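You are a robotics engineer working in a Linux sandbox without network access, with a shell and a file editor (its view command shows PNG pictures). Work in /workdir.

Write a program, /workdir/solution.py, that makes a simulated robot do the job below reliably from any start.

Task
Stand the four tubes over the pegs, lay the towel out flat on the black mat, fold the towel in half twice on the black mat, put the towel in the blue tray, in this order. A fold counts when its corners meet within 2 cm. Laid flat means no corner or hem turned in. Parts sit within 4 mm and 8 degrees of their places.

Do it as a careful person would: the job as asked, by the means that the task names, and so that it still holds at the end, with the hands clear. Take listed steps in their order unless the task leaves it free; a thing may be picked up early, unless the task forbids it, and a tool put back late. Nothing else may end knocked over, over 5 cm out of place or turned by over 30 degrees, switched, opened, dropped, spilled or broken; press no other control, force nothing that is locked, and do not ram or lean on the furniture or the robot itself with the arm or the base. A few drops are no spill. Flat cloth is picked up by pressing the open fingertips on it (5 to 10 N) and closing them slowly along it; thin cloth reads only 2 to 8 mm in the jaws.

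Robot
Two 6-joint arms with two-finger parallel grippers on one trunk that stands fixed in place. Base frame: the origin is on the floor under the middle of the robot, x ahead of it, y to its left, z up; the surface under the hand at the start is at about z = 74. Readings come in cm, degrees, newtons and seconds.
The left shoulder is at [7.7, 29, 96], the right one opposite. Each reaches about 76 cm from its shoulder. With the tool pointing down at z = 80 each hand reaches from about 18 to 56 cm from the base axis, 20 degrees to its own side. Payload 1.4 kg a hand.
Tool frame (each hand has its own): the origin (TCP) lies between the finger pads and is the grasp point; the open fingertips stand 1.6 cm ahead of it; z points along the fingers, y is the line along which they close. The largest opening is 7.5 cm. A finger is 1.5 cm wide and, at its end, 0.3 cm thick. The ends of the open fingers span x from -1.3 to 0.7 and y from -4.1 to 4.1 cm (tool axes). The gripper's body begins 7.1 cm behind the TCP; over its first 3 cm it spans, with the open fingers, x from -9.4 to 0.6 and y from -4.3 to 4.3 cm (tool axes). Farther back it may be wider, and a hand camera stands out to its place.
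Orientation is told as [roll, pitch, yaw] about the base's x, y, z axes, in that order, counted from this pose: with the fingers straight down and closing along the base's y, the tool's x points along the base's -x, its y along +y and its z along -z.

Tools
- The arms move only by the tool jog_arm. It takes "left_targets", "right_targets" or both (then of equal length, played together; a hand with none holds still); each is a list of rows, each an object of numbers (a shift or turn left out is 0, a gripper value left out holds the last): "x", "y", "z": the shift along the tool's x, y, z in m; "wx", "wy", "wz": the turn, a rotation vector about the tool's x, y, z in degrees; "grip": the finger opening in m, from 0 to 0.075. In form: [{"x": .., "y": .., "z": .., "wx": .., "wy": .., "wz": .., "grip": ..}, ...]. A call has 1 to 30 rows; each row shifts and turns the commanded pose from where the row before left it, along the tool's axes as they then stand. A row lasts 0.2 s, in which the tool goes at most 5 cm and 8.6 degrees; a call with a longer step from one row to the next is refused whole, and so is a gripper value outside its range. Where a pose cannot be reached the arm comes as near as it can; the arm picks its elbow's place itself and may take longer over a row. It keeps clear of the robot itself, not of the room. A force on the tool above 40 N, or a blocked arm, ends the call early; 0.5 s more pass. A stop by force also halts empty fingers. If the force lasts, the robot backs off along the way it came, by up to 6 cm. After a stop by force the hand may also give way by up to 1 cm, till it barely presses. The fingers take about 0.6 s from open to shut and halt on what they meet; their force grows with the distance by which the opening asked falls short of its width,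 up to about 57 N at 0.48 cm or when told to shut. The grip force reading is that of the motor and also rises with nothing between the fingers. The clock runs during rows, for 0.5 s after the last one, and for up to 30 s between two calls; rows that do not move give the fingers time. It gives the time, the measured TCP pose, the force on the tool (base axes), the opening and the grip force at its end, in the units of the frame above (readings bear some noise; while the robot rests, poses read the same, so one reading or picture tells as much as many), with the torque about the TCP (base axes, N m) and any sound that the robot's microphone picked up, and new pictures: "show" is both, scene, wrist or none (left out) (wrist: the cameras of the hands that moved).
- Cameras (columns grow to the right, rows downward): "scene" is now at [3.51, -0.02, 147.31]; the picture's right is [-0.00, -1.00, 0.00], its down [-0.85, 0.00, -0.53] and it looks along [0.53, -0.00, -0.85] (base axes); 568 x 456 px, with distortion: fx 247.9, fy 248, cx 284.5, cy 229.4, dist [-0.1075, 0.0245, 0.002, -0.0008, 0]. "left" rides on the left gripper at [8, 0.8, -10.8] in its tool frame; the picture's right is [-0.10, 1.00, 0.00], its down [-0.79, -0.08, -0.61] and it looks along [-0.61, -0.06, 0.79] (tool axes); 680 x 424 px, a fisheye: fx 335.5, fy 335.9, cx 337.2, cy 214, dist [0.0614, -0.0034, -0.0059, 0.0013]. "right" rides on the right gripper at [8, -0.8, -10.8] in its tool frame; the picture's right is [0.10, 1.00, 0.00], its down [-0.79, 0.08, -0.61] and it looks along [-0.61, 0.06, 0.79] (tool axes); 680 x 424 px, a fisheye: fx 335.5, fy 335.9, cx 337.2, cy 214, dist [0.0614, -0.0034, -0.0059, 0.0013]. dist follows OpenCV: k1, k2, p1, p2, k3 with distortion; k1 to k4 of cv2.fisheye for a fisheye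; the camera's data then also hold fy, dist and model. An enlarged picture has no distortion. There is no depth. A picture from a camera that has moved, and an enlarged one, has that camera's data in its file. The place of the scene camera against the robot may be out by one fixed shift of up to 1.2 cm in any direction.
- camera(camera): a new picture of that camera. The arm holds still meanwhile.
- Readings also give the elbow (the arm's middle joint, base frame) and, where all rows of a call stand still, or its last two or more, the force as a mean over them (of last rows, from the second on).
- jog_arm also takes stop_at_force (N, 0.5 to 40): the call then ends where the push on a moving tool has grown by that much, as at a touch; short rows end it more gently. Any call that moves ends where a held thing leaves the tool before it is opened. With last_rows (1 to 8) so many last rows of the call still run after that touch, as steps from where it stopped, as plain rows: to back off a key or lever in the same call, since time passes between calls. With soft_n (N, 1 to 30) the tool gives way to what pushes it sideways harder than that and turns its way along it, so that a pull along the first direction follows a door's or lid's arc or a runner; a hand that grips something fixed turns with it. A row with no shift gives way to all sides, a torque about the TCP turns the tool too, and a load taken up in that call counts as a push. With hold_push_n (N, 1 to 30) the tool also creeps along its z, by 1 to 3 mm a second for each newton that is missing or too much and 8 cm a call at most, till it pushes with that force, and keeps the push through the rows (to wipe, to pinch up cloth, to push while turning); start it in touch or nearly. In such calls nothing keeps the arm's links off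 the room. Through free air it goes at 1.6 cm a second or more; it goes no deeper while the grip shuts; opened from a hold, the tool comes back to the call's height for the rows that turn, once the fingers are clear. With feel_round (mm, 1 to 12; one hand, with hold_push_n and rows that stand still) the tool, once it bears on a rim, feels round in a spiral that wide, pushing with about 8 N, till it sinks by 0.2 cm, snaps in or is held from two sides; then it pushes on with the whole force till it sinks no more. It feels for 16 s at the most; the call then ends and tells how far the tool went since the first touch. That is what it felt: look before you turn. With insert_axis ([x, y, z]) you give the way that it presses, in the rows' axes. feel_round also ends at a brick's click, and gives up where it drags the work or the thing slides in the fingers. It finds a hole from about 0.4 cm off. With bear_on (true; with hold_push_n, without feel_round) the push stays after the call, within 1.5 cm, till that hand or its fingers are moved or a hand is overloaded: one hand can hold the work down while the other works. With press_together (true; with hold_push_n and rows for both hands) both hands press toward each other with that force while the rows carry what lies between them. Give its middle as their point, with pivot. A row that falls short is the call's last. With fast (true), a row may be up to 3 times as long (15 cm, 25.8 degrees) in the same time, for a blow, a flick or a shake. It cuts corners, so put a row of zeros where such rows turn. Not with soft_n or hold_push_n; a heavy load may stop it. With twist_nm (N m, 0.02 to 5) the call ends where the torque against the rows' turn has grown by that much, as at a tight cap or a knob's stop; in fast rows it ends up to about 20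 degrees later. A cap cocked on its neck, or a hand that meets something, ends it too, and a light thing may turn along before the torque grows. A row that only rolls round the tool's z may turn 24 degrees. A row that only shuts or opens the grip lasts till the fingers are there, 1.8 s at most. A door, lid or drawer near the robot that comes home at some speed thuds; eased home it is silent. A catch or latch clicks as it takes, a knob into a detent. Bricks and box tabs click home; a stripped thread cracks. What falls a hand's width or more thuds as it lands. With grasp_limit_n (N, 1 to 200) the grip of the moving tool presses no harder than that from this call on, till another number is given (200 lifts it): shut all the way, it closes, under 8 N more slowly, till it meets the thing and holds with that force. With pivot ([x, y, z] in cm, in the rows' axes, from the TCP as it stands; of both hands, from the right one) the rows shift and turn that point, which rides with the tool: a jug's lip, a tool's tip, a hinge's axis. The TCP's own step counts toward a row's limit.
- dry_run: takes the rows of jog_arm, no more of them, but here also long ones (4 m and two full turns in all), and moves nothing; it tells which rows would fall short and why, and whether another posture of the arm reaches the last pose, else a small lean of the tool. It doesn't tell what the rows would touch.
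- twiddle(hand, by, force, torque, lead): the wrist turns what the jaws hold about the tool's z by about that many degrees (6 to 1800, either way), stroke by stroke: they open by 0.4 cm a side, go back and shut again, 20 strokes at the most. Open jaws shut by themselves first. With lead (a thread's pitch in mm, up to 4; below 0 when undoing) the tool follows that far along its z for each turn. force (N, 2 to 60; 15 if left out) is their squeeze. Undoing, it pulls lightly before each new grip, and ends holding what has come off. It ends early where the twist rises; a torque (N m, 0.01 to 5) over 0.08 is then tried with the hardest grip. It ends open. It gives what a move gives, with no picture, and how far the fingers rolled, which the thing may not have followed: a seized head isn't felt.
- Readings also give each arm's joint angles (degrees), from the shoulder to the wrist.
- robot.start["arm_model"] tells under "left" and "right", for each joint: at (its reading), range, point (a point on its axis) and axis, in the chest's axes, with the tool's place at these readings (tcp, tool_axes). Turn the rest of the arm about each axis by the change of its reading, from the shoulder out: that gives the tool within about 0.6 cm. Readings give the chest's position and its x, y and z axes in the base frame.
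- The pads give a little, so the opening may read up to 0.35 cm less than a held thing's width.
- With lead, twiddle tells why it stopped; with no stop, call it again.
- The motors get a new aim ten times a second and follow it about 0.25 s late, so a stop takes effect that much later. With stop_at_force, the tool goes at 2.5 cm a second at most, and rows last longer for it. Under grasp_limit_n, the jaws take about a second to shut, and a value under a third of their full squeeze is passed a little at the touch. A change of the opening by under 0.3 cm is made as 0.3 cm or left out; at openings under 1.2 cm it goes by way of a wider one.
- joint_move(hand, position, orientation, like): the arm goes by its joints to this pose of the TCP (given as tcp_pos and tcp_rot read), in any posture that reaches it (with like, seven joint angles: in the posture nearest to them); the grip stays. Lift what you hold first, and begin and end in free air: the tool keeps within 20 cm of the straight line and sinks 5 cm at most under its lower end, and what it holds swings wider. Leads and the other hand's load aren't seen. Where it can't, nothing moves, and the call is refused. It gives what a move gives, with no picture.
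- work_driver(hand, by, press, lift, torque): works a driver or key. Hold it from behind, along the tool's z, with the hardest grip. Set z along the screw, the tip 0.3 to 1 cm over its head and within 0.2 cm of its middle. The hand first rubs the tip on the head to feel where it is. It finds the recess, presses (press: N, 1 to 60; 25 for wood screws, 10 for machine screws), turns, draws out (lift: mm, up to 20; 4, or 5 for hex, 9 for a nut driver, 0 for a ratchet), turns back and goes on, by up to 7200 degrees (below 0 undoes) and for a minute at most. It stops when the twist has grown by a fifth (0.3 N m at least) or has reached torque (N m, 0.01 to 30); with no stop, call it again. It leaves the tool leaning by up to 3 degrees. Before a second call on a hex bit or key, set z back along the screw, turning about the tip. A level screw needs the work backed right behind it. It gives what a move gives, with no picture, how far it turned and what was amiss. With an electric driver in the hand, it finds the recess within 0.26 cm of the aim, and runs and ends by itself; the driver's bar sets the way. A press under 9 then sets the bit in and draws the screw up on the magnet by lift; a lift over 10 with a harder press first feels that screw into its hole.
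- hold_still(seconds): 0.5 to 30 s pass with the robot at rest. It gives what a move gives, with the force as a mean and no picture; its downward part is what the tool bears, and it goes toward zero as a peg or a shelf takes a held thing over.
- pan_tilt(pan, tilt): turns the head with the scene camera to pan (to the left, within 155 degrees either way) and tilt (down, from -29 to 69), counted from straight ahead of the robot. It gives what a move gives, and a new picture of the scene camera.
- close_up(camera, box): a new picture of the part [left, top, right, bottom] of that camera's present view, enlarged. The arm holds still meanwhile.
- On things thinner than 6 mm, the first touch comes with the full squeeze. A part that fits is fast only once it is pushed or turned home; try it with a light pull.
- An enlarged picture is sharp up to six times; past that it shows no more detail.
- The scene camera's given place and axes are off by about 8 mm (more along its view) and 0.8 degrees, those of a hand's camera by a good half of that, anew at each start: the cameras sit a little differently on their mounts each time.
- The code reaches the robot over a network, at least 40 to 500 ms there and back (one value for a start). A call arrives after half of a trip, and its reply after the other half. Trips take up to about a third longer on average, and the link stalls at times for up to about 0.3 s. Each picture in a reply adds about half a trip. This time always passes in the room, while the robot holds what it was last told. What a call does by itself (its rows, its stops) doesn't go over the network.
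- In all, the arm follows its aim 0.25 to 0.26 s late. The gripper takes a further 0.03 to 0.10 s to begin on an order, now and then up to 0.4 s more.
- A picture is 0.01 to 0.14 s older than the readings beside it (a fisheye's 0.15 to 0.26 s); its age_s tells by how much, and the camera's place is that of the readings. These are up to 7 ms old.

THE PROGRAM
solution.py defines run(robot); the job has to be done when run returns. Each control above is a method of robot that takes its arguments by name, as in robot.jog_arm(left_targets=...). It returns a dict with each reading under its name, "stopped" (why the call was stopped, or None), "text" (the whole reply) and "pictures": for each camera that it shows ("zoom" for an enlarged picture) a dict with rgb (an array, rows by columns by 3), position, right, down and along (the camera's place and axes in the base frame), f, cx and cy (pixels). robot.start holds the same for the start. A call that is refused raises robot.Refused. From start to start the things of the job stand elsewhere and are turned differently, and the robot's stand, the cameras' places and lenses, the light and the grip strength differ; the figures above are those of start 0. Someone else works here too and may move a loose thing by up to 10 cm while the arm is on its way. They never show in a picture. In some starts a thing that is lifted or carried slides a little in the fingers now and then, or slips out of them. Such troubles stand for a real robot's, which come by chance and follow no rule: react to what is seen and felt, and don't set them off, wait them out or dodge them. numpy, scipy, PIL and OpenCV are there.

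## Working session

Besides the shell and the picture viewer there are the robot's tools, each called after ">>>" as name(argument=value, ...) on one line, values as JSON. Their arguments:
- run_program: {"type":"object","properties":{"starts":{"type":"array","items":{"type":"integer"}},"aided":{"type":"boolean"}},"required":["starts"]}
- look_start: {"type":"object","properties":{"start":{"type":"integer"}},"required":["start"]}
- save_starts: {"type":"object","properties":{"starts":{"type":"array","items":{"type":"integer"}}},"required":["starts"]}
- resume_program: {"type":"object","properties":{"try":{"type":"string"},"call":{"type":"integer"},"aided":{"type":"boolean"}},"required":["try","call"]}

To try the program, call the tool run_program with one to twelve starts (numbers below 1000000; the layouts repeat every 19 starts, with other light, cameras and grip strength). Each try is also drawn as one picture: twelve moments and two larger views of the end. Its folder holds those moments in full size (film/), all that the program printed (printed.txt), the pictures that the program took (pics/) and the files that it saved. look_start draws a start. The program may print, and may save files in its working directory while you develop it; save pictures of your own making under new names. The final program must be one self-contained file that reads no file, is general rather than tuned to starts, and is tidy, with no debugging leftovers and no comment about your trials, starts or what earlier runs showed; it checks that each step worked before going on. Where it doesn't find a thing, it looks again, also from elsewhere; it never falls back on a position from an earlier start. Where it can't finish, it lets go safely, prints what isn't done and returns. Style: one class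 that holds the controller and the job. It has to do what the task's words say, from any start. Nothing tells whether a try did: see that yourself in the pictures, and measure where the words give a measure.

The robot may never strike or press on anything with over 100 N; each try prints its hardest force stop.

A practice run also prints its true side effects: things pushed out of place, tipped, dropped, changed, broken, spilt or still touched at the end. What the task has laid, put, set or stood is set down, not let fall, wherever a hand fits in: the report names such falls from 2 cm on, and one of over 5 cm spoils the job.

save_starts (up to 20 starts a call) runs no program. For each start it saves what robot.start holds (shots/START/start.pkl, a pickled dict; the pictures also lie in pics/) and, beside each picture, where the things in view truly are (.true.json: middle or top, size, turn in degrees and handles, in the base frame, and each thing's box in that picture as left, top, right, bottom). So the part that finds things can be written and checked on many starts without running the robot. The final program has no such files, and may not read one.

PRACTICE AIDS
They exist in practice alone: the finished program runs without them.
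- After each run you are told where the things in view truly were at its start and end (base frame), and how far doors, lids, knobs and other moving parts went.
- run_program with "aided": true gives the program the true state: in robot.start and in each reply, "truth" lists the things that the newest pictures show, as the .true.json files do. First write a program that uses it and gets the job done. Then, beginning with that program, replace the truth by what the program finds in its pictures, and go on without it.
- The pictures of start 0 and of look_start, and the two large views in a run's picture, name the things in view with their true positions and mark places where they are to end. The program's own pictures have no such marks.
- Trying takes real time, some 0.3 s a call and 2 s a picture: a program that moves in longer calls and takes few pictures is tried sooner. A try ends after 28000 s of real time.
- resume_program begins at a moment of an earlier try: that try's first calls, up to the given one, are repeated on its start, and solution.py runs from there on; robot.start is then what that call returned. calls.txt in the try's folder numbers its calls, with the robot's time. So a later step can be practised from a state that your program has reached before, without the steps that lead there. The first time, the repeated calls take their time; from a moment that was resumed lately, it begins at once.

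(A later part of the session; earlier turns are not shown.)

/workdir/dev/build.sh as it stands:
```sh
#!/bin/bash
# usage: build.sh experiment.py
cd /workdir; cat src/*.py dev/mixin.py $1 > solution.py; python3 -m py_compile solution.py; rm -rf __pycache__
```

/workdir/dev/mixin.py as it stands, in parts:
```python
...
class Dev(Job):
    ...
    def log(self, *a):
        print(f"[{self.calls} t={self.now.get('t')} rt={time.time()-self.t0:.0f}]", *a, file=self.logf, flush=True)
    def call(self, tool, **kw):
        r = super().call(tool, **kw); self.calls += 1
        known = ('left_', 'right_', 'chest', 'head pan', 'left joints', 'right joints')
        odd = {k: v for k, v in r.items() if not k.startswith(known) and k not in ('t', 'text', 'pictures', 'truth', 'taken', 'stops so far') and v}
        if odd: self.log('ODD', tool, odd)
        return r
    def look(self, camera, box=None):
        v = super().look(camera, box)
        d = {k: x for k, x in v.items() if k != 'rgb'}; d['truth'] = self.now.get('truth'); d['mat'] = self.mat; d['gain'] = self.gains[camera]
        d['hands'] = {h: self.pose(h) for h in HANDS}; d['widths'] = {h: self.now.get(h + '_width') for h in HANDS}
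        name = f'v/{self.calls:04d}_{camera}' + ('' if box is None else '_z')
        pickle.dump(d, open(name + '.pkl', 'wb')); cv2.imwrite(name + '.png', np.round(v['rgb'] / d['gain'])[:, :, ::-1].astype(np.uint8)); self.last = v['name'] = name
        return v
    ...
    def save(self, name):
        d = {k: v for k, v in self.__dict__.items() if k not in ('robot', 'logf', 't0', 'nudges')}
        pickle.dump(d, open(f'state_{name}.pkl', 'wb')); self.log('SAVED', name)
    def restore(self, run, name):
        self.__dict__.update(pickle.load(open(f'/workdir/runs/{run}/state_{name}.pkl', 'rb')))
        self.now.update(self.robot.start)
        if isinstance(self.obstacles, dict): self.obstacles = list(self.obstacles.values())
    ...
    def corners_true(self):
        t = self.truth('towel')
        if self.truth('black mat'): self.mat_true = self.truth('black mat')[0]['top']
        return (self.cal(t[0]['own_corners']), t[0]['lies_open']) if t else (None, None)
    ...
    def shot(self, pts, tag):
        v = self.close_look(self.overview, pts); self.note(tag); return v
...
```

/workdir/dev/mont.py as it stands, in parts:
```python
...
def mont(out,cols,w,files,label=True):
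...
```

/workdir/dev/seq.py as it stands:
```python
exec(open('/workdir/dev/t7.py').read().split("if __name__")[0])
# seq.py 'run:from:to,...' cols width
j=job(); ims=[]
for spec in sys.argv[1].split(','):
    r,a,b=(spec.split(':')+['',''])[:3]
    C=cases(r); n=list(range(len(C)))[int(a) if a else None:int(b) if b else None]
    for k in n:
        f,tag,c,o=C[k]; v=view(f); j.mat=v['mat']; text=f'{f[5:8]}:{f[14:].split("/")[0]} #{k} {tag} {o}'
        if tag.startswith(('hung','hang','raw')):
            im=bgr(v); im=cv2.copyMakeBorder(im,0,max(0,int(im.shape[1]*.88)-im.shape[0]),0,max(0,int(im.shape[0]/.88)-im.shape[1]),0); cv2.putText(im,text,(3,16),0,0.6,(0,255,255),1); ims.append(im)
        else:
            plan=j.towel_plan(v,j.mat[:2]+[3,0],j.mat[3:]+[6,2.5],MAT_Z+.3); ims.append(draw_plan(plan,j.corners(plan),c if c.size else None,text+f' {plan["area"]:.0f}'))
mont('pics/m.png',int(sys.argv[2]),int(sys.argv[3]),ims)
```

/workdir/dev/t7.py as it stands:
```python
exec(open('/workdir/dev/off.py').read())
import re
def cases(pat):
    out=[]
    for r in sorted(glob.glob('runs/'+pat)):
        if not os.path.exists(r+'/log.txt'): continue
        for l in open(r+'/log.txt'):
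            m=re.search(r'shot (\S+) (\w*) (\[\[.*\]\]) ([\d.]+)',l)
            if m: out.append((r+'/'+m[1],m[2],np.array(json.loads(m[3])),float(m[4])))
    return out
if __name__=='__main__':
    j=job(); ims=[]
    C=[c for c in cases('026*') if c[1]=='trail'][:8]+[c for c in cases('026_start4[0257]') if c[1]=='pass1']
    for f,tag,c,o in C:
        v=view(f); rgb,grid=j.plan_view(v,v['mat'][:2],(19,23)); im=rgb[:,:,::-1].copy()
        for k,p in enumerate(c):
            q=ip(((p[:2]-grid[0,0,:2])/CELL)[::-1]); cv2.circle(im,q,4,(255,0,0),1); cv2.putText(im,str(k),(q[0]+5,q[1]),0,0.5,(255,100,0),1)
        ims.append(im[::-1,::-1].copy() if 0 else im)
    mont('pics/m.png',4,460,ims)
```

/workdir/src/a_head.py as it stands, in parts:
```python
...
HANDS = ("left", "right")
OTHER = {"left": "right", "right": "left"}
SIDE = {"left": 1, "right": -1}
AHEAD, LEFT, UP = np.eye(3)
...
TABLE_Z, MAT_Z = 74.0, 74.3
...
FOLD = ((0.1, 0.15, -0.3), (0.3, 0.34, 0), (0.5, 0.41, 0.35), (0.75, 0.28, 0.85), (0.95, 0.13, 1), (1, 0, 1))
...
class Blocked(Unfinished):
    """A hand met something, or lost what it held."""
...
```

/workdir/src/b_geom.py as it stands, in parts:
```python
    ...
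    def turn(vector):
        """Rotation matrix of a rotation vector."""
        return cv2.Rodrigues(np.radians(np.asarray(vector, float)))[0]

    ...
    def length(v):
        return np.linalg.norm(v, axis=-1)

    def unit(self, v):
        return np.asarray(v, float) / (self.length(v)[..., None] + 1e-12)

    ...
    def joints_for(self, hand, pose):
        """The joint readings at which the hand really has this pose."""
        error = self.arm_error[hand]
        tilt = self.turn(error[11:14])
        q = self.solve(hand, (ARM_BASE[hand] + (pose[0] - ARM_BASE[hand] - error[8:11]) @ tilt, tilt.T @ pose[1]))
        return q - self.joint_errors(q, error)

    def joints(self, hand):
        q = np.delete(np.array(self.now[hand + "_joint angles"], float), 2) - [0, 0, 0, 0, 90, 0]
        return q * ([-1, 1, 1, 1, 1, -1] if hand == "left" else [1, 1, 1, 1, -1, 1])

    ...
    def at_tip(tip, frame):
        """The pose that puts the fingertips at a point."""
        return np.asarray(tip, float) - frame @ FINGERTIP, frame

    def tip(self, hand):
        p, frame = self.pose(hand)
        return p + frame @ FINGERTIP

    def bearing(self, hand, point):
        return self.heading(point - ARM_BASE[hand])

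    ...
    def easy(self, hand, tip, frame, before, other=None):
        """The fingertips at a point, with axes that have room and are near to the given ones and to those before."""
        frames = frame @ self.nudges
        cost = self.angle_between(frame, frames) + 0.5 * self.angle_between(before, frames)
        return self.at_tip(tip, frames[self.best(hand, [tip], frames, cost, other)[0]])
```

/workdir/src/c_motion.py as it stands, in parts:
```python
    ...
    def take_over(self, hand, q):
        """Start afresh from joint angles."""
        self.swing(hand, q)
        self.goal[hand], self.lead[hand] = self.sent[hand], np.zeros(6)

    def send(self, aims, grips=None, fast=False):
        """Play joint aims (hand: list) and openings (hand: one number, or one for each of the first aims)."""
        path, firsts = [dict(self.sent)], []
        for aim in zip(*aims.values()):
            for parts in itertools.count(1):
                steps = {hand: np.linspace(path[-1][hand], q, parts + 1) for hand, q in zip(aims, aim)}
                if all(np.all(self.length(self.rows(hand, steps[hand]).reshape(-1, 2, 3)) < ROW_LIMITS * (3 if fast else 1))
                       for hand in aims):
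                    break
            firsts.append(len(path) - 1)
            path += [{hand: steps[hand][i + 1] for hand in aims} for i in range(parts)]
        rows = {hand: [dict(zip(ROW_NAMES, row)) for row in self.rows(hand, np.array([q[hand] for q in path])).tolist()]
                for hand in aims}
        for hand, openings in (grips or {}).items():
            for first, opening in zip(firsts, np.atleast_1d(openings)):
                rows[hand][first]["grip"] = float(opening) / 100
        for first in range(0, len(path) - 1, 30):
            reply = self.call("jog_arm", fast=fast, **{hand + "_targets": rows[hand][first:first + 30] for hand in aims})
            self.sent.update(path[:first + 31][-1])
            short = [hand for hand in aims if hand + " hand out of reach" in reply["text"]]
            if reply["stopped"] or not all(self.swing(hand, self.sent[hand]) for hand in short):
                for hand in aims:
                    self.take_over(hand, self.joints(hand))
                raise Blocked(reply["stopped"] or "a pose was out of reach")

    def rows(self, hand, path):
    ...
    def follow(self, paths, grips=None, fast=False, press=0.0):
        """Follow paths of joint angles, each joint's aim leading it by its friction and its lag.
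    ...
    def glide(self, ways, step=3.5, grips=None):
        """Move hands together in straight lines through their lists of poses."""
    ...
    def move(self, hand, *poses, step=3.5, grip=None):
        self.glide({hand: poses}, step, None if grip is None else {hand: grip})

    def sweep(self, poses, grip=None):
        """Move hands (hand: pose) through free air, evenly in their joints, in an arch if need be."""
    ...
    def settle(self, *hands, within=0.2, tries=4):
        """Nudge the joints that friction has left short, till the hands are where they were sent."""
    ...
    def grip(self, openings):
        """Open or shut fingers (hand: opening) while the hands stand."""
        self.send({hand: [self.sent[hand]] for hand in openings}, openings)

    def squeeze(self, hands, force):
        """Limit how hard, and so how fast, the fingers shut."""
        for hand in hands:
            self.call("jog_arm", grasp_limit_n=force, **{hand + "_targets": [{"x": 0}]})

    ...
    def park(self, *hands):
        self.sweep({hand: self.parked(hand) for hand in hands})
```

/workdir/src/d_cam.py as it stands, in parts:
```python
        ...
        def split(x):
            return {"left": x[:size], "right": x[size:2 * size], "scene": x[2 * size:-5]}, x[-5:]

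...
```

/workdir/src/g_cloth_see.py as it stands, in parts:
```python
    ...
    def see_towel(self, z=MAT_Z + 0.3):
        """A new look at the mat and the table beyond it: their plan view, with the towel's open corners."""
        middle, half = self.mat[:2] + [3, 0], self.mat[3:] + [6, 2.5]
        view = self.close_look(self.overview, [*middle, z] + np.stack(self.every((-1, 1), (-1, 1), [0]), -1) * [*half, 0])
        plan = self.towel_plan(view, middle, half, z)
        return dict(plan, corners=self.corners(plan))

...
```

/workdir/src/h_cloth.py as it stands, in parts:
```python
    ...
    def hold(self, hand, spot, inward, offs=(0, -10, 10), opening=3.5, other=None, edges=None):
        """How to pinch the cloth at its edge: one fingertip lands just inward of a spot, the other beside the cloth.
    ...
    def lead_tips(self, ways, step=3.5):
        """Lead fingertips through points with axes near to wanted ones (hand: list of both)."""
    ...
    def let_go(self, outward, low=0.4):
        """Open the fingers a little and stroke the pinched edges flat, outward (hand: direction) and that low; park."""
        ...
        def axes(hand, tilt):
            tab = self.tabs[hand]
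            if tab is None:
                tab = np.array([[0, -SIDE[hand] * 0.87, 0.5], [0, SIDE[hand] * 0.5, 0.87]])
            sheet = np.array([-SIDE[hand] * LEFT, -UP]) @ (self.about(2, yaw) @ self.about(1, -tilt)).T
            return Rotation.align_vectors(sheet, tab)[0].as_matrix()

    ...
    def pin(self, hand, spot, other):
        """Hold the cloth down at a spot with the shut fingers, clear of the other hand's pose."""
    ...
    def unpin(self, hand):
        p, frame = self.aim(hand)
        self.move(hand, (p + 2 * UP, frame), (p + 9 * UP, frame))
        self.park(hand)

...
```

View /workdir/pics/m.png

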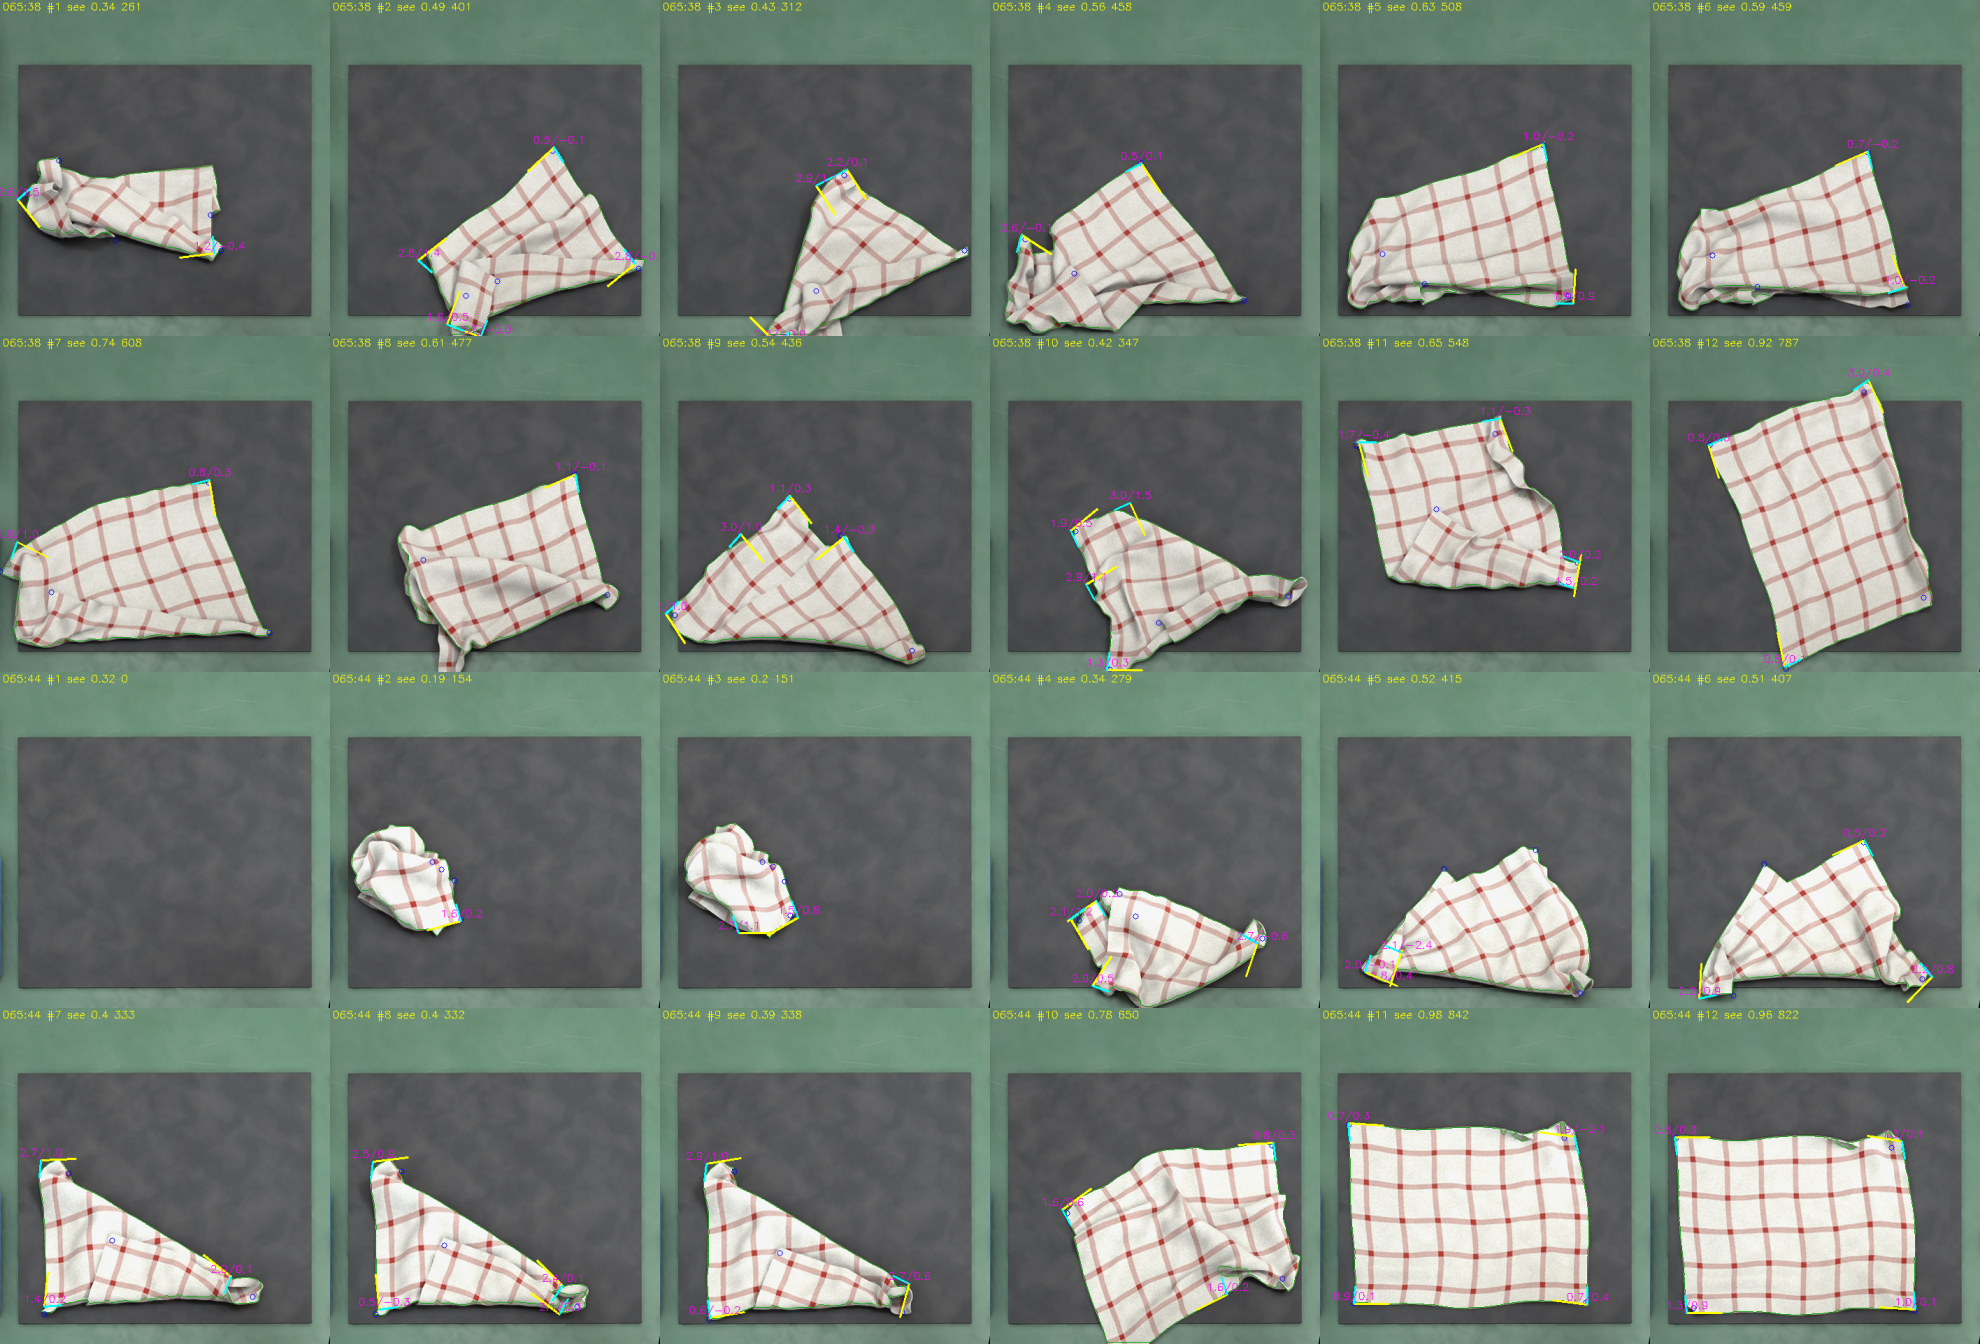

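```bash
cd /workdir; cat > dev/picks.py <<'E'
import sys,glob,re,json,numpy as np
for r in sorted(glob.glob('/workdir/runs/'+sys.argv[1])):
    out=[]; C=None; picks=[]
    for l in open(r+'/log.txt'):
        if m:=re.search(r'shot \S+ (\w+) (\[\[.*\]\]) ([\d.]+)',l):
            if m[1]!='see': break
            C=np.array(json.loads(m[2])); out.append(f"| {float(m[3]):.2f}"); picks=[]
        elif m:=re.search(r'\] corners \d+ (.*)',l):
            D=eval(m[1]); s=''
            for t,d,mi in D:
                k=np.linalg.norm(C[:,:2]-t,axis=1) if C.size else np.array([9]); s+=str(k.argmin()) if k.min()<2 else 'x'
            out.append('{'+s+'}')
        elif m:=re.search(r'PINCH.* at \[(.*?)\].* w ([\d.]+)',l):
            t=np.array(m[1].split(),float); k=np.linalg.norm(C[:,:2]-t[:2],axis=1); picks.append('?' if float(m[2])<0.05 else ''.join(str(i) for i in np.nonzero(k<3.2)[0]) or 'x')
            if len(picks)==2: out.append('-'.join(picks))
        elif m:=re.search(r'MARK hung ([\d.]+)',l): out.append(f"w{float(m[1]):.0f}")
        elif 'TRAIL' in l: out.append('T')
        elif m:=re.search(r'BLOCKED (.*)',l): out.append('SLIP' if 'left the tool' in m[1] else 'BLOCK')
        elif 'CRASH' in l: out.append('CRASH')
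    print(r.split('/')[-1],' '.join(out))
E
python3 dev/picks.py '065*'
```

```text
065_start38 | 0.31 {} T | 0.34 {3x} x-3 w27 | 0.49 {0xx3x} x-0 w27 | 0.43 {x3x} x-0 w29 | 0.56 {32} x-3 w32 | 0.63 {03} SLIP | 0.59 {0x} x-0 w31 | 0.74 {3x} x-3 w26 | 0.61 {0} x-3 w32 | 0.54 {201x} 2-3 w27 | 0.42 {21xx} 1-2 w23 | 0.65 {xx02} 0-3 w19 | 0.92 {102} 1-0 w31 | 0.98 {01x} 1-0 w32 CRASH
065_start39 | 0.31 {} T | 0.34 {3xx} x-03 w25 | 0.37 {3xxx} x-3 w24 | 0.64 {0x3x} 1-0 w34 | 0.77 {203x} 2-3 w31 | 0.96 {3210} 1-0 w31 | 1.00 {2310} 2-3 w31 | 0.99 {0123} 1-0 w32 | 1.00 {1302} 2-3 w32 | 0.99 {0123} 1-0
065_start40 | 0.30 {} T | 0.38 {3xxxx} x-x w28 | 0.46 {3x} 1-x w27 | 0.37 {2xx} 1-0 w29 | 0.59 {02xx} 1-0 w28 | 0.98 {2310} 2-3 w31 | 0.99 {0132} 1-0 w31 | 1.00 {2031} 2-3 w31 | 0.99 {0132} 1-0 w31 | 1.00 {203} 2-3 w31 | 0.98 {0132} 1-0 w31 | 0.99 {2031} 2-3 w31 | 0.99 {013} 1-0 w31 | 1.00 {2301} 2-3
065_start41 | 0.31 {} T | 0.37 {3x} x-3 w29 | 0.51 {1xx} BLOCK | 0.51 {3x} x-3 w24 | 0.75 {0xx} SLIP | 0.75 {0xx} x-0 w22 | 0.85 {20} 2-3 w31 | 0.99 {1203} SLIP | 0.99 {2103} 1-0 w30 | 0.95 {203} 2-3 w31 | 0.99 {1023} 1-0 w31 | 0.94 {2301} 2-3 w31 | 0.99 {0123} 1-0 w31 | 0.92 {3201} 2-3 w31 CRASH
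065_start42 | 0.31 {} T | 0.33 {3xx} x-03 w25 | 0.40 {023xx} 2-3 w27 | 0.89 {0x31} 1-0 w29 | 0.97 {3201} 2-3 w31 | 0.96 {023} 1-0 w30 | 0.96 {3021} 2-3 w31 | 0.98 {0213} 1-0 w31 BLOCK | 0.99 {3201} 2-3 w31 | 1.00 {021} 1-0 w31 | 0.90 {320} 2-3 w32 | 1.00 {012} 1-0 w31 | 0.95 {230x} 2-3 w31 | 0.97 {0x2} 1-0 w31 CRASH
065_start43 | 0.31 {} T | 0.36 {} x-x w25 | 0.50 {2x0x} 2-03 w41 | 0.55 {310x} 1-0 w31 | 0.79 {12} 2-3 w28 | 0.98 {2103} CRASH
065_start44 | 0.31 {} BLOCK | 0.32 {} T | 0.19 {1} SLIP | 0.20 {1x} x-1 w22 | 0.34 {x31x} 3-1 w31 | 0.52 {3xx} 3-1 w28 | 0.51 {21x} 0-1 w30 | 0.40 {0xx} SLIP | 0.40 {0xxx} SLIP | 0.39 {0xx} 0-x w24 | 0.78 {2x3} 3-2 w31 | 0.98 {2031} 3-2 w31 | 0.96 {0213} 0-1 w31 | 0.98 {2031} 3-2 w31 CRASH
065_start45 | 0.30 {} T | 0.38 {3x0} x-03 w38 | 0.63 {30x} x-3 w32 | 0.84 {10} 1-0 w31 | 0.99 {1320} 2-3 w31 | 0.99 {1203} 1-0 w31 | 1.00 {2103} 2-3
065_start46 | 0.30 {} T | 0.30 {32} x-03 w37 | 0.53 {203} 2-3 w33 | 0.98 {3012} 1-0 w31 | 1.00 {3021} 2-3 w32 | 1.00 {2130} CRASH
065_start47 | 0.30 {} T | 0.41 {x3xx} ?-? | 0.42 {3x10x} x-3 w28 | 0.63 {03xx2xxx} x-0 w34 | 0.61 {3x20} x-3 w31 | 0.63 {01xxx} 1-0 w31 | 0.98 {3021} 2-3 w31 | 0.99 {1023} 1-0 SLIP | 0.74 {203} 2-3 w31 | 0.99 {2031} ?-0 | 0.99 {2301} 1-0 w31 | 1.00 {1230} 2-3
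```

```bash
cd /workdir; for s in 39 40 45 47; do grep "shot\|FLAT\|PINCH" runs/065_start$s/log.txt | tail -7 | sed 's/shot v[^ ]* //; s/ rt=[0-9]*//; s/ z \[.* w / w /' | cut -c1-190; done; python3 dev/seq.py '065_start39:-3,065_start40:-3,065_start45:-3,065_start47:-3' 6 330
```

```text
[284 t=501.2] see [[53.3, -24.6, 74.9], [55.8, 9.0, 74.4], [30.6, 11.7, 74.5], [28.2, -20.8, 74.4]] 0.99 [33.7  25.26 32.6  25.41]
[284 t=501.2] FLAT [[30.6, 12.1, 74.3], [28.3, -21.2, 74.3], [56.0, 8.9, 74.3], [53.4, -24.6, 74.3]]
[297 t=521.0] PINCH True room 4.3 at [55.1   7.54 74.3 ] left tip [54.25  8.02 75.21] err [-0.38  0.01 -0.9 ] w 0.2 g 55.1
[297 t=521.0] PINCH True room 4.0 at [ 52.75 -23.05  74.3 ] right tip [ 50.69 -22.7   75.81] err [-0.39  0.19 -0.21] w 0.22 g 54.9
[305 t=544.4] fold1 [[26.1, -21.1, 75.5], [31.0, 12.0, 75.9], [31.2, 12.1, 74.4], [28.1, -20.8, 74.4]] 0.51 [33.49  1.52 33.07  2.3 ]
[318 t=563.5] PINCH True room 5.9 at [34.51 10.74 74.3 ] left tip [34.53  9.63 76.29] err [ 0.21 -0.74  0.04] w 0.28 g 54.8
[326 t=583.4] fold2 [[25.8, -19.9, 75.5], [28.9, -25.3, 74.4], [29.6, -22.4, 75.5], [28.3, -20.6, 74.4]] 0.29 [6.32 3.18 2.48 2.82]
[382 t=704.6] see [[31.2, -16.3, 75.3], [31.0, 16.5, 74.5], [56.4, 17.8, 74.4], [56.3, -15.3, 74.4]] 1.0 [32.81 25.43 33.1  25.13]
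[382 t=704.6] FLAT [[31.1, 17.2, 74.3], [31.6, -16.3, 74.3], [56.6, 18.0, 74.3], [56.6, -15.9, 74.3]]
[395 t=726.2] PINCH True room 1.9 at [55.86 16.45 74.3 ] left tip [54.21 16.35 75.38] err [-0.22 -0.2  -0.58] w 0.22 g 51.2
[395 t=726.2] PINCH True room 3.3 at [ 55.84 -14.46  74.3 ] right tip [ 54.28 -14.43  75.57] err [-0.07  0.14 -0.71] w 0.22 g 8.0
[403 t=745.6] fold1 [[31.3, -16.6, 74.6], [31.0, 16.6, 74.4], [30.3, 16.9, 76.4], [31.3, -15.0, 75.8]] 0.54 [33.2   2.14 31.92  2.  ]
[416 t=766.8] PINCH True room 6.7 at [35.07 16.13 74.3 ] left tip [34.12 14.95 76.23] err [-0.33 -0.52  0.05] w 0.27 g 10.8
[425 t=788.4] fold2 [[31.3, -16.6, 74.6], [32.8, -14.1, 76.6], [32.9, -17.0, 74.6], [31.0, -14.5, 75.7]] 0.27 [3.54 3.52 3.33 2.39]
[205 t=358.6] see [[29.0, -14.9, 75.0], [29.2, 18.6, 75.6], [54.1, 19.8, 74.4], [54.4, -13.5, 74.4]] 1.0 [33.51 24.96 33.3  25.45]
[205 t=358.6] FLAT [[29.5, 18.6, 74.3], [28.8, -14.7, 74.3], [54.2, 19.7, 74.3], [54.3, -14.0, 74.3]]
[218 t=378.8] PINCH True room 4.7 at [53.41 18.17 74.3 ] left tip [51.52 18.16 75.25] err [-0.27 -0.08 -0.74] w 0.2 g 60.2
[218 t=378.8] PINCH True room 3.1 at [ 53.54 -12.51  74.3 ] right tip [ 51.96 -12.49  75.37] err [-0.27  0.13 -0.5 ] w 0.2 g 41.9
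[227 t=398.8] fold1 [[29.4, -15.1, 74.9], [28.5, 18.6, 74.9], [28.2, 19.0, 75.9], [28.8, -13.9, 76.1]] 0.54 [33.71  1.12 32.91  1.8 ]
[241 t=420.7] PINCH True room 5.3 at [33.44 17.39 74.3 ] left tip [32.62 17.01 75.87] err [-0.42 -0.44 -0.29] w 0.28 g 15.3
[251 t=442.8] fold2 [[29.3, -15.1, 74.7], [28.4, -14.5, 75.3], [28.2, -16.4, 74.4], [27.8, -13.9, 74.5]] 0.29 [1.24 2.1  2.55 1.93]
[312 t=549.6] see [[28.9, -15.1, 74.4], [28.5, 18.6, 75.4], [53.5, 19.9, 74.8], [53.7, -13.6, 74.4]] 1.0 [33.72 25.04 33.5  24.85]
[312 t=549.6] FLAT [[28.8, 18.7, 74.3], [28.5, -14.6, 74.3], [53.6, 20.3, 74.3], [54.1, -13.8, 74.3]]
[324 t=568.1] PINCH True room 3.6 at [52.83 18.73 74.3 ] left tip [51.11 18.73 75.95] err [-0.13 -0.04 -0.14] w 0.25 g 20.5
[324 t=568.1] PINCH True room 3.5 at [ 53.33 -12.33  74.3 ] right tip [ 51.81 -12.44  75.67] err [-0.15  0.05 -0.4 ] w 0.22 g 54.0
[331 t=590.6] fold1 [[28.9, -15.1, 74.4], [28.0, 18.7, 74.8], [27.1, 18.4, 76.0], [28.7, -14.6, 75.9]] 0.54 [33.81  1.53 33.04  1.59]
[344 t=610.7] PINCH True room 5.1 at [32.75 17.53 74.3 ] left tip [31.79 16.53 76.54] err [-0.43 -0.42  0.27] w 0.24 g 53.8
[353 t=636.8] fold2 [[28.9, -15.1, 74.4], [28.3, -13.5, 75.5], [27.2, -15.8, 75.3], [27.5, -14.2, 74.7]] 0.28 [2.03 2.56 1.73 1.69]
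```

View /workdir/pics/m.png

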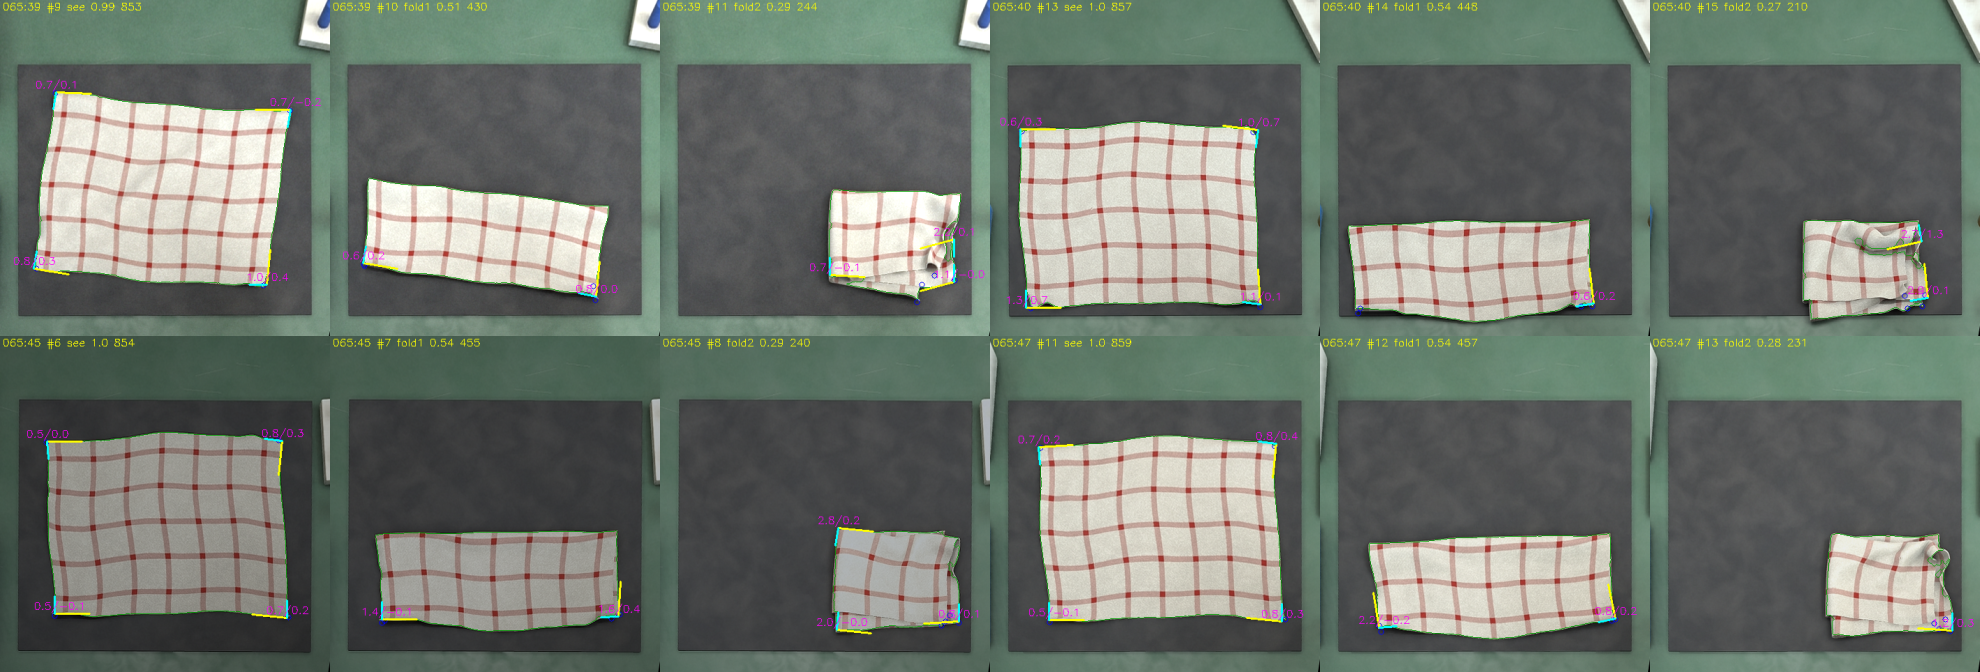

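```bash
cd /workdir; grep -h "ODD" runs/065_*/log.txt | cut -c1-330 | head -5; python3 - <<'E'
import sys; sys.path.insert(0,'dev'); from sub import *
f='src/c_motion.py'
sub(f,'''                for hand in aims:
                    self.take_over(hand, self.joints(hand))
                raise Blocked(reply["stopped"] or "a pose was out of reach")
''','''                for hand in aims:
                    self.take_over(hand, self.joints(hand))
                raise Blocked(reply["stopped"] or "a pose was out of reach")
''')
E
grep -n "left the tool" -B3 -A3 runs/065_start41/calls.txt | cut -c1-200 | head -30; grep -n "SLIP\|BLOCKED" -B4 runs/065_start47/log.txt | cut -c1-250
```

```text
[191 t=314.6 rt=632] ODD jog_arm {'stopped': 'stopped in row 1 (right hand): the held thing left the tool; the commanded pose is now the measured one', 'stopped in row 1 (right hand)': 'the held thing left the tool; the commanded pose is now the measured one'}
[320 t=557.0 rt=1062] ODD jog_arm {'right hand out of reach, approached as far as the arm can': 'row 3 (row 3: joint 4 at its end (1 is at the shoulder); short by 11.6 cm and 16.0 degrees)'}
[324 t=565.6 rt=1073] ODD jog_arm {'left hand out of reach, approached as far as the arm can': 'row 13 (row 13: joint 4 at its end (1 is at the shoulder); short by 1.1 cm and 0.0 degrees)'}
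[329 t=578.2 rt=1080] ODD jog_arm {'right hand out of reach, approached as far as the arm can': 'row 15 (row 15: the arm is stretched; short by 1.0 cm and 1.0 degrees)'}
[115 t=190.2 rt=313] ODD jog_arm {'left hand out of reach, approached as far as the arm can': 'row 16 (row 16: the arm would meet the other arm; short by 0.9 cm and 0.0 degrees)'}
36-[220 t=385.8 rt=688] corners 839 [([54.5, 17.2], np.float64(0.6), np.float64(0.2)), ([54.3, -16.4], np.float64(0.7), np.float64(-0.3)), ([29.5, 18.6], np.float64(1.0), np.float64(0.2)), ([29.8, -14.6], np.float64(1.7), np.float64(0.1))]
37-[233 t=404.9 rt=709] PINCH True room 2.6 at [53.86 15.93 74.3 ] left tip [52.1  15.97 75.59] err [-0.18 -0.1  -0.62] z [-0.04 -0.17 -0.99] x [ 0.05  0.98 -0.17] F [11.5 -4.1 -2.5] w 0.17 g 46.7
38-[233 t=404.9 rt=709] PINCH True room 3.9 at [ 53.6  -15.06  74.3 ] right tip [ 52.41 -14.83  75.53] err [-0.04  0.15 -0.63] z [-0.01  0.17 -0.98] x [-0.12 -0.98 -0.17] F [15.3  3.7 -2.6] w 0.83 g 5.9
39-[234 t=407.3 rt=714] ODD jog_arm {'stopped': 'stopped in row 5 (right hand): the held thing left the tool; the commanded pose is now the measured one', 'stopped in row 5 (right hand)': 'the held thing left the tool; the commanded pose is now the m
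40:[236 t=409.1 rt=717] BLOCKED stopped in row 5 (right hand): the held thing left the tool; the commanded pose is now the measured one
```

```bash
cd /workdir; cat > dev/foldlib.py <<'E'
def tr(j,tag,pic=False,rel=None):
    if pic: j.shot(np.array([[26,-22,74],[26,22,74],[50,-22,90],[50,22,90.]])+[0,j.mat[1],0],'raw'+tag)
    else: j.look('scene')
    C=j.corners_true()[0]; C=C if C is None else C[j.order]-(0 if rel is None else rel)
    j.log('TR',tag,None if C is None else C.round(1).tolist(),[(j.now[h+'_width'],j.now[h+'_gripper_force']) for h in HANDS]); return C
def flat_of(run):
    import re,json
    L=open(f'/workdir/runs/{run}/log.txt').read().split('FLAT'); C=np.array(json.loads(L[1].split('\n')[0]))
    T=np.array(json.loads(re.findall(r'shot \S+ \w+ (\[\[.*\]\]) ',L[0])[-1])); return C,np.linalg.norm(C[:,None]-T,axis=2).argmin(1)
def drag(j,hand,spot,shift,force=3,z=0.3,lean=0,opening=0,head=None):
    hd=j.bearing(hand,spot) if head is None else head
    F=j.easy(hand,spot,j.axes(hd,lean),j.axes(hd,lean))[1]; spot=np.r_[spot[:2],MAT_Z]
    j.sweep({hand:j.at_tip(spot+7*UP,F)},grip=opening); j.move(hand,j.at_tip(spot+2.5*UP,F)); j.settle(hand)
    j.move(hand,j.at_tip(spot+z*UP,F),step=0.7); j.follow({hand:[j.goal[hand]]},press=force); a=j.tip(hand)
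    j.follow({hand:[j.joints_for(hand,j.at_tip(spot+z*UP+s*shift,F)) for s in np.linspace(0,1,6)[1:]]},press=force); b=j.tip(hand)
    j.log('DRAG',hand,a-spot,b-a,np.array(j.now[hand+'_contact_force']))
    j.move(hand,j.at_tip(b+3*UP,F),step=1); j.move(hand,j.at_tip(b+7*UP,F))
E
cat dev/foldlib.py > dev/e29.py; cat >> dev/e29.py <<'E'
def main(j):
    run='065_start45'; j.restore(run,'fold1'); C,j.order=flat_of(run); A=tr(j,'start')
    for hand,k,shift,force in (('left',2,[1.2,0,0],2),('right',3,[0,-1.2,0],2),('left',2,[0,-1.2,0],6),('right',3,[-1.2,0,0],6),('left',2,[-1.2,1.2,0],1),('right',3,[1.2,1.2,0],1)):
        drag(j,hand,A[k]+[2.5,-2.5*SIDE[hand],0],np.array(shift),force); j.park(hand); B=tr(j,'after'); j.log('MOVED',shift,force,'top',B[k]-A[k],'bottom',B[k-2]-A[k-2]); A=B
    j.see_towel(tag='end')
E
dev/build.sh dev/e29.py
```

```text
(no output)
```

>>> resume_program(try="065_start45", call=227, aided=true)

```text
start 45: the program ran to its end; ended at 497 s after 67 calls; force stops 0; side effects: none; picture: runs/066_start45/film.png
truly, at the start (base frame, cm): peg drainer middle [55.0, -24.6, 76.5], turned -86.0 degrees; rinsed tube middle [61.5, -34.4, 77.3], turned -159.0 degrees; rinsed tube middle [44.9, -22.8, 77.3], turned 165.0 degrees; rinsed tube middle [37.8, -25.8, 77.3], turned -52.0 degrees; rinsed tube middle [35.7, -33.3, 77.3], turned -124.0 degrees; towel middle [55.4, 40.7, 75.9], its own corners [[50.9, 46.1, 77.2], [50.3, 31.8, 74.5], [63.6, 32.1, 74.5], [62.6, 49.1, 74.8]], 30% lying open; black mat top [43.0, 3.5, 74.3], turned -90.0 degrees; tray top [33.5, 39.2, 74.4], turned -93.0 degrees; blue tray middle [33.5, 39.2, 75.1], turned -93.0 degrees; low tub middle [55.8, 40.6, 76.0], turned -88.0 degrees
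truly, at the end (base frame, cm): peg drainer middle [55.0, -24.6, 76.5], turned -86.0 degrees; rinsed tube middle [61.5, -34.4, 77.3], turned -159.0 degrees; rinsed tube middle [44.9, -22.8, 77.3], turned 165.0 degrees; rinsed tube middle [37.8, -25.8, 77.3], turned -52.0 degrees; rinsed tube middle [35.7, -33.3, 77.3], turned -124.0 degrees; towel middle [34.7, 3.0, 74.6], its own corners [[30.2, -14.5, 75.0], [29.1, 19.2, 74.5], [27.2, 19.7, 75.2], [29.2, -13.5, 76.1]], 56% lying open; black mat top [43.0, 3.5, 74.3], turned -90.0 degrees; tray top [33.5, 39.2, 74.4], turned -93.0 degrees; blue tray middle [33.5, 39.2, 75.1], turned -93.0 degrees; low tub middle [55.8, 40.6, 76.0], turned -88.0 degrees
```

```bash
cd /workdir; grep "DRAG\|MOVED\|CRASH\|start\|Error" runs/066*/log.txt | cut -d']' -f2- | cut -c1-200
```

```text
 TR start [[28.5, 18.6, 74.9], [29.4, -15.1, 74.9], [28.2, 19.0, 75.9], [28.8, -13.9, 76.1]] [(1.5, 0.1), (1.52, 0.0)]
 DRAG left [-0.19  0.15 -0.03] [0.71 0.23 0.05] [-5.7  1.   2.8]
 MOVED [1.2, 0, 0] 2 top [ 0.5  0.3 -0.2] bottom [0.  0.  0.1]
 DRAG right [-0.28 -0.14 -0.11] [ 0.22 -0.82  0.13] [ 3.9  6.5 -2.3]
 MOVED [0, -1.2, 0] 2 top [ 0.5 -0.5  0.2] bottom [0.  0.  0.1]
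 DRAG left [-0.3   0.07 -0.04] [-0.04 -0.24  0.04] [-4.4  7.6  6.4]
 MOVED [0, -1.2, 0] 6 top [-0.3 -0.1  0. ] bottom [ 0.1 -0.   0.1]
 DRAG right [-0.24  0.03 -0.18] [-0.33  0.21  0.14] [8.  2.2 0.9]
 MOVED [-1.2, 0, 0] 6 top [-0.2  0.1 -0.1] bottom [0. 0. 0.]
 DRAG left [-0.06  0.07  0.02] [-0.97  1.13  0.08] [ 4.4 -5.7 -2.5]
 MOVED [-1.2, 1.2, 0] 1 top [-0.4  0.6  0. ] bottom [0. 0. 0.]
 DRAG right [-0.09 -0.15  0.02] [1.19 1.24 0.1 ] [-6.3 -5.5  3.3]
 MOVED [1.2, 1.2, 0] 1 top [ 0.1 -0.   0.2] bottom [0. 0. 0.]
```

```bash
cd /workdir; cat >> dev/foldlib.py <<'E'
def pinch2(j,holds,force=10,wait=3):
    above=lambda z:{h:j.at_tip(H['tip']+z*UP,H['frame']) for h,H in holds.items()}
    j.sweep(above(7),grip=max(H['opening'] for H in holds.values())); j.glide({h:[p] for h,p in above(1.4).items()},step=2.5); j.settle(*holds,within=0.25,tries=3)
    j.glide({h:[p] for h,p in above(0).items()},step=0.7); j.follow({h:[j.goal[h]] for h in holds},press=force)
    W=lambda:[(j.now[h+'_width'],j.now[h+'_gripper_force']) for h in holds]
    for h,H in holds.items(): j.log('DOWN',j.tip(h)-H['tip'])
    j.squeeze(holds,7.5); j.grip(dict.fromkeys(holds,0)); a=W(); j.squeeze(holds,200); b=W(); j.call('hold_still',seconds=1); j.log('WIDTHS',a,b,W())
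    j.tabs.update({h:H['tab'] for h,H in holds.items()})
    for h,H in holds.items(): j.log('SHUT',j.tip(h)-H['tip'])
    j.glide({h:[j.at_tip(j.tip(h)+2*UP,H['frame'])] for h,H in holds.items()},step=1.5)
def fold2(j,h,start,end,a=4,bulge=0,bite=1.9,opening=4.2,short=2.8,tilt=10,pin=True,shape=FOLD,wipe=1.1,pics=1,lift=1.0,step=2):
    along=j.unit(end-start); ahead=np.cross(UP,along)*SIDE[h]; o=OTHER[h]
    H=j.hold(h,start+a*ahead+bite*along,along,opening=opening)
    if pin: j.pin(o,start+0.7*(end-start)+6*ahead,j.at_tip(H['tip'],H['frame']))
    pinch2(j,{h:H}); rel=lambda:j.tip(h)
    if pin: j.unpin(o)
    tr(j,'lift',0,j.tip(h)); j.look(h,[240,110,440,235])
    way=end+a*ahead-short*along-H['tip']; L=j.length(way)
    P=[(H['tip']+s*way+max(lift*z*L,1.6)*UP+bulge*np.interp(s,[0,.3,.75,1],[0,1,1,0])*ahead,j.turn(t*tilt*np.cross(UP,along))@H['frame']) for s,z,t in shape]
    if pics:
        j.lead_tips({h:P[:3]},step); tr(j,'top',1,j.tip(h)); j.lead_tips({h:P[3:-1]},step); tr(j,'low',1,j.tip(h)); j.lead_tips({h:P[-1:]},step)
    else: j.lead_tips({h:P},step)
    j.settle(h); tr(j,'end',0,j.tip(h)); j.log('TIP',j.tip(h)-end); tr(j,'end',0,end); j.look(h,[240,110,440,235])
    j.grip({h:1.5}); tr(j,'open',0,end); j.look(h,[240,110,440,235])
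    j.let_go({h:along},wipe); tr(j,'wiped',0,end); j.see_towel(tag='fold2')
E
cat dev/foldlib.py > dev/e30.py; cat >> dev/e30.py <<'E'
def main(j):
    run='065_start45'; j.restore(run,'fold1'); C,j.order=flat_of(run); A=tr(j,'start'); A[:,2]=MAT_Z
    V=[dict(a=4),dict(a=2.5,bulge=5),dict(a=6.3)][j.run_no-67]
    fold2(j,'right',A[1],A[0],**V); j.save('fold2')
E
dev/build.sh dev/e30.py; cat > dev/fshow.sh <<'E'
#!/bin/bash
# fshow.sh cols width run... : all zoom pictures of runs
cd /workdir; c=$1; w=$2; shift; shift; F=""
for r in "$@"; do F="$F $(ls runs/${r}_*/v/*_z.png)"; echo "== $r"; grep "TR\|TIP\|WIDTHS\|CRASH\|Error\|ODD\|DOWN\|SHUT\|DRAG\|MOVED\|SAVED" runs/${r}_*/log.txt | cut -d']' -f2- | cut -c1-170 | sed 's/, /,/g'; done
python3 dev/mont.py pics/m.png $c $w $F
E
chmod +x dev/fshow.sh; cat dev/mont.py
```

```text
import sys,cv2,numpy as np,os
# usage: mont.py out cols width files...
def mont(out,cols,w,files,label=True):
    ims=[]
    for f in files:
        im=cv2.imread(f) if isinstance(f,str) else f
        im=cv2.resize(im,(w,int(im.shape[0]*w/im.shape[1])),interpolation=cv2.INTER_AREA if w<im.shape[1] else cv2.INTER_CUBIC)
        if label and isinstance(f,str):
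            parts=f.split('/'); t=(parts[1].replace('_start',':')+' ' if parts[0]=='runs' else '')+parts[-1][:-4]
            cv2.putText(im,t,(3,13),0,0.42,(0,0,0),3);cv2.putText(im,t,(3,13),0,0.42,(0,255,255),1)
        ims.append(im)
    rows=[]
    for i in range(0,len(ims),cols):
        r=ims[i:i+cols];h=max(x.shape[0] for x in r)
        row=np.zeros((h,w*cols,3),np.uint8)
        for j,x in enumerate(r): row[:x.shape[0],j*w:(j+1)*w]=x
        rows.append(row)
    cv2.imwrite(out,np.vstack(rows))
if __name__=='__main__':
    mont(sys.argv[1],int(sys.argv[2]),int(sys.argv[3]),sys.argv[4:])
```

>>> resume_program(try="065_start45", call=227, aided=true)

```text
start 45: the program ran to its end; ended at 431 s after 21 calls; force stops 1, the hardest at 40 N; side effects: gc cloth is still touched; picture: runs/067_start45/film.png
truly, at the start (base frame, cm): peg drainer middle [55.0, -24.6, 76.5], turned -86.0 degrees; rinsed tube middle [61.5, -34.4, 77.3], turned -159.0 degrees; rinsed tube middle [44.9, -22.8, 77.3], turned 165.0 degrees; rinsed tube middle [37.8, -25.8, 77.3], turned -52.0 degrees; rinsed tube middle [35.7, -33.3, 77.3], turned -124.0 degrees; towel middle [55.4, 40.7, 75.9], its own corners [[50.9, 46.1, 77.2], [50.3, 31.8, 74.5], [63.6, 32.1, 74.5], [62.6, 49.1, 74.8]], 30% lying open; black mat top [43.0, 3.5, 74.3], turned -90.0 degrees; tray top [33.5, 39.2, 74.4], turned -93.0 degrees; blue tray middle [33.5, 39.2, 75.1], turned -93.0 degrees; low tub middle [55.8, 40.6, 76.0], turned -88.0 degrees
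truly, at the end (base frame, cm): peg drainer middle [55.0, -24.6, 76.5], turned -86.0 degrees; rinsed tube middle [61.5, -34.4, 77.3], turned -159.0 degrees; rinsed tube middle [44.9, -22.8, 77.3], turned 165.0 degrees; rinsed tube middle [37.8, -25.8, 77.3], turned -52.0 degrees; rinsed tube middle [35.7, -33.3, 77.3], turned -124.0 degrees; towel middle [34.8, 1.6, 74.9], its own corners [[31.3, -15.4, 74.4], [29.4, 18.0, 74.7], [28.8, 17.9, 75.8], [27.5, -11.7, 78.4]], 51% lying open; black mat top [43.0, 3.5, 74.3], turned -90.0 degrees; tray top [33.5, 39.2, 74.4], turned -93.0 degrees; blue tray middle [33.5, 39.2, 75.1], turned -93.0 degrees; low tub middle [55.8, 40.6, 76.0], turned -88.0 degrees
CRASH Blocked('stopped in row 9 (right hand): the force on the tool passed its limit a
```

>>> resume_program(try="065_start45", call=227, aided=true)

```text
start 45: the program ran to its end; ended at 452 s after 40 calls; force stops 0; side effects: none; picture: runs/068_start45/film.png
truly, at the start (base frame, cm): peg drainer middle [55.0, -24.6, 76.5], turned -86.0 degrees; rinsed tube middle [61.5, -34.4, 77.3], turned -159.0 degrees; rinsed tube middle [44.9, -22.8, 77.3], turned 165.0 degrees; rinsed tube middle [37.8, -25.8, 77.3], turned -52.0 degrees; rinsed tube middle [35.7, -33.3, 77.3], turned -124.0 degrees; towel middle [55.4, 40.7, 75.9], its own corners [[50.9, 46.1, 77.2], [50.3, 31.8, 74.5], [63.6, 32.1, 74.5], [62.6, 49.1, 74.8]], 30% lying open; black mat top [43.0, 3.5, 74.3], turned -90.0 degrees; tray top [33.5, 39.2, 74.4], turned -93.0 degrees; blue tray middle [33.5, 39.2, 75.1], turned -93.0 degrees; low tub middle [55.8, 40.6, 76.0], turned -88.0 degrees
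truly, at the end (base frame, cm): peg drainer middle [55.0, -24.6, 76.5], turned -86.0 degrees; rinsed tube middle [61.5, -34.4, 77.3], turned -159.0 degrees; rinsed tube middle [44.9, -22.8, 77.3], turned 165.0 degrees; rinsed tube middle [37.8, -25.8, 77.3], turned -52.0 degrees; rinsed tube middle [35.7, -33.3, 77.3], turned -124.0 degrees; towel middle [34.7, 12.3, 75.0], its own corners [[29.4, 20.3, 75.7], [29.0, 18.9, 74.6], [26.9, 17.9, 75.1], [28.9, 21.1, 74.4]], 28% lying open; black mat top [43.0, 3.5, 74.3], turned -90.0 degrees; tray top [33.5, 39.2, 74.4], turned -93.0 degrees; blue tray middle [33.5, 39.2, 75.1], turned -93.0 degrees; low tub middle [55.8, 40.6, 76.0], turned -88.0 degrees
```

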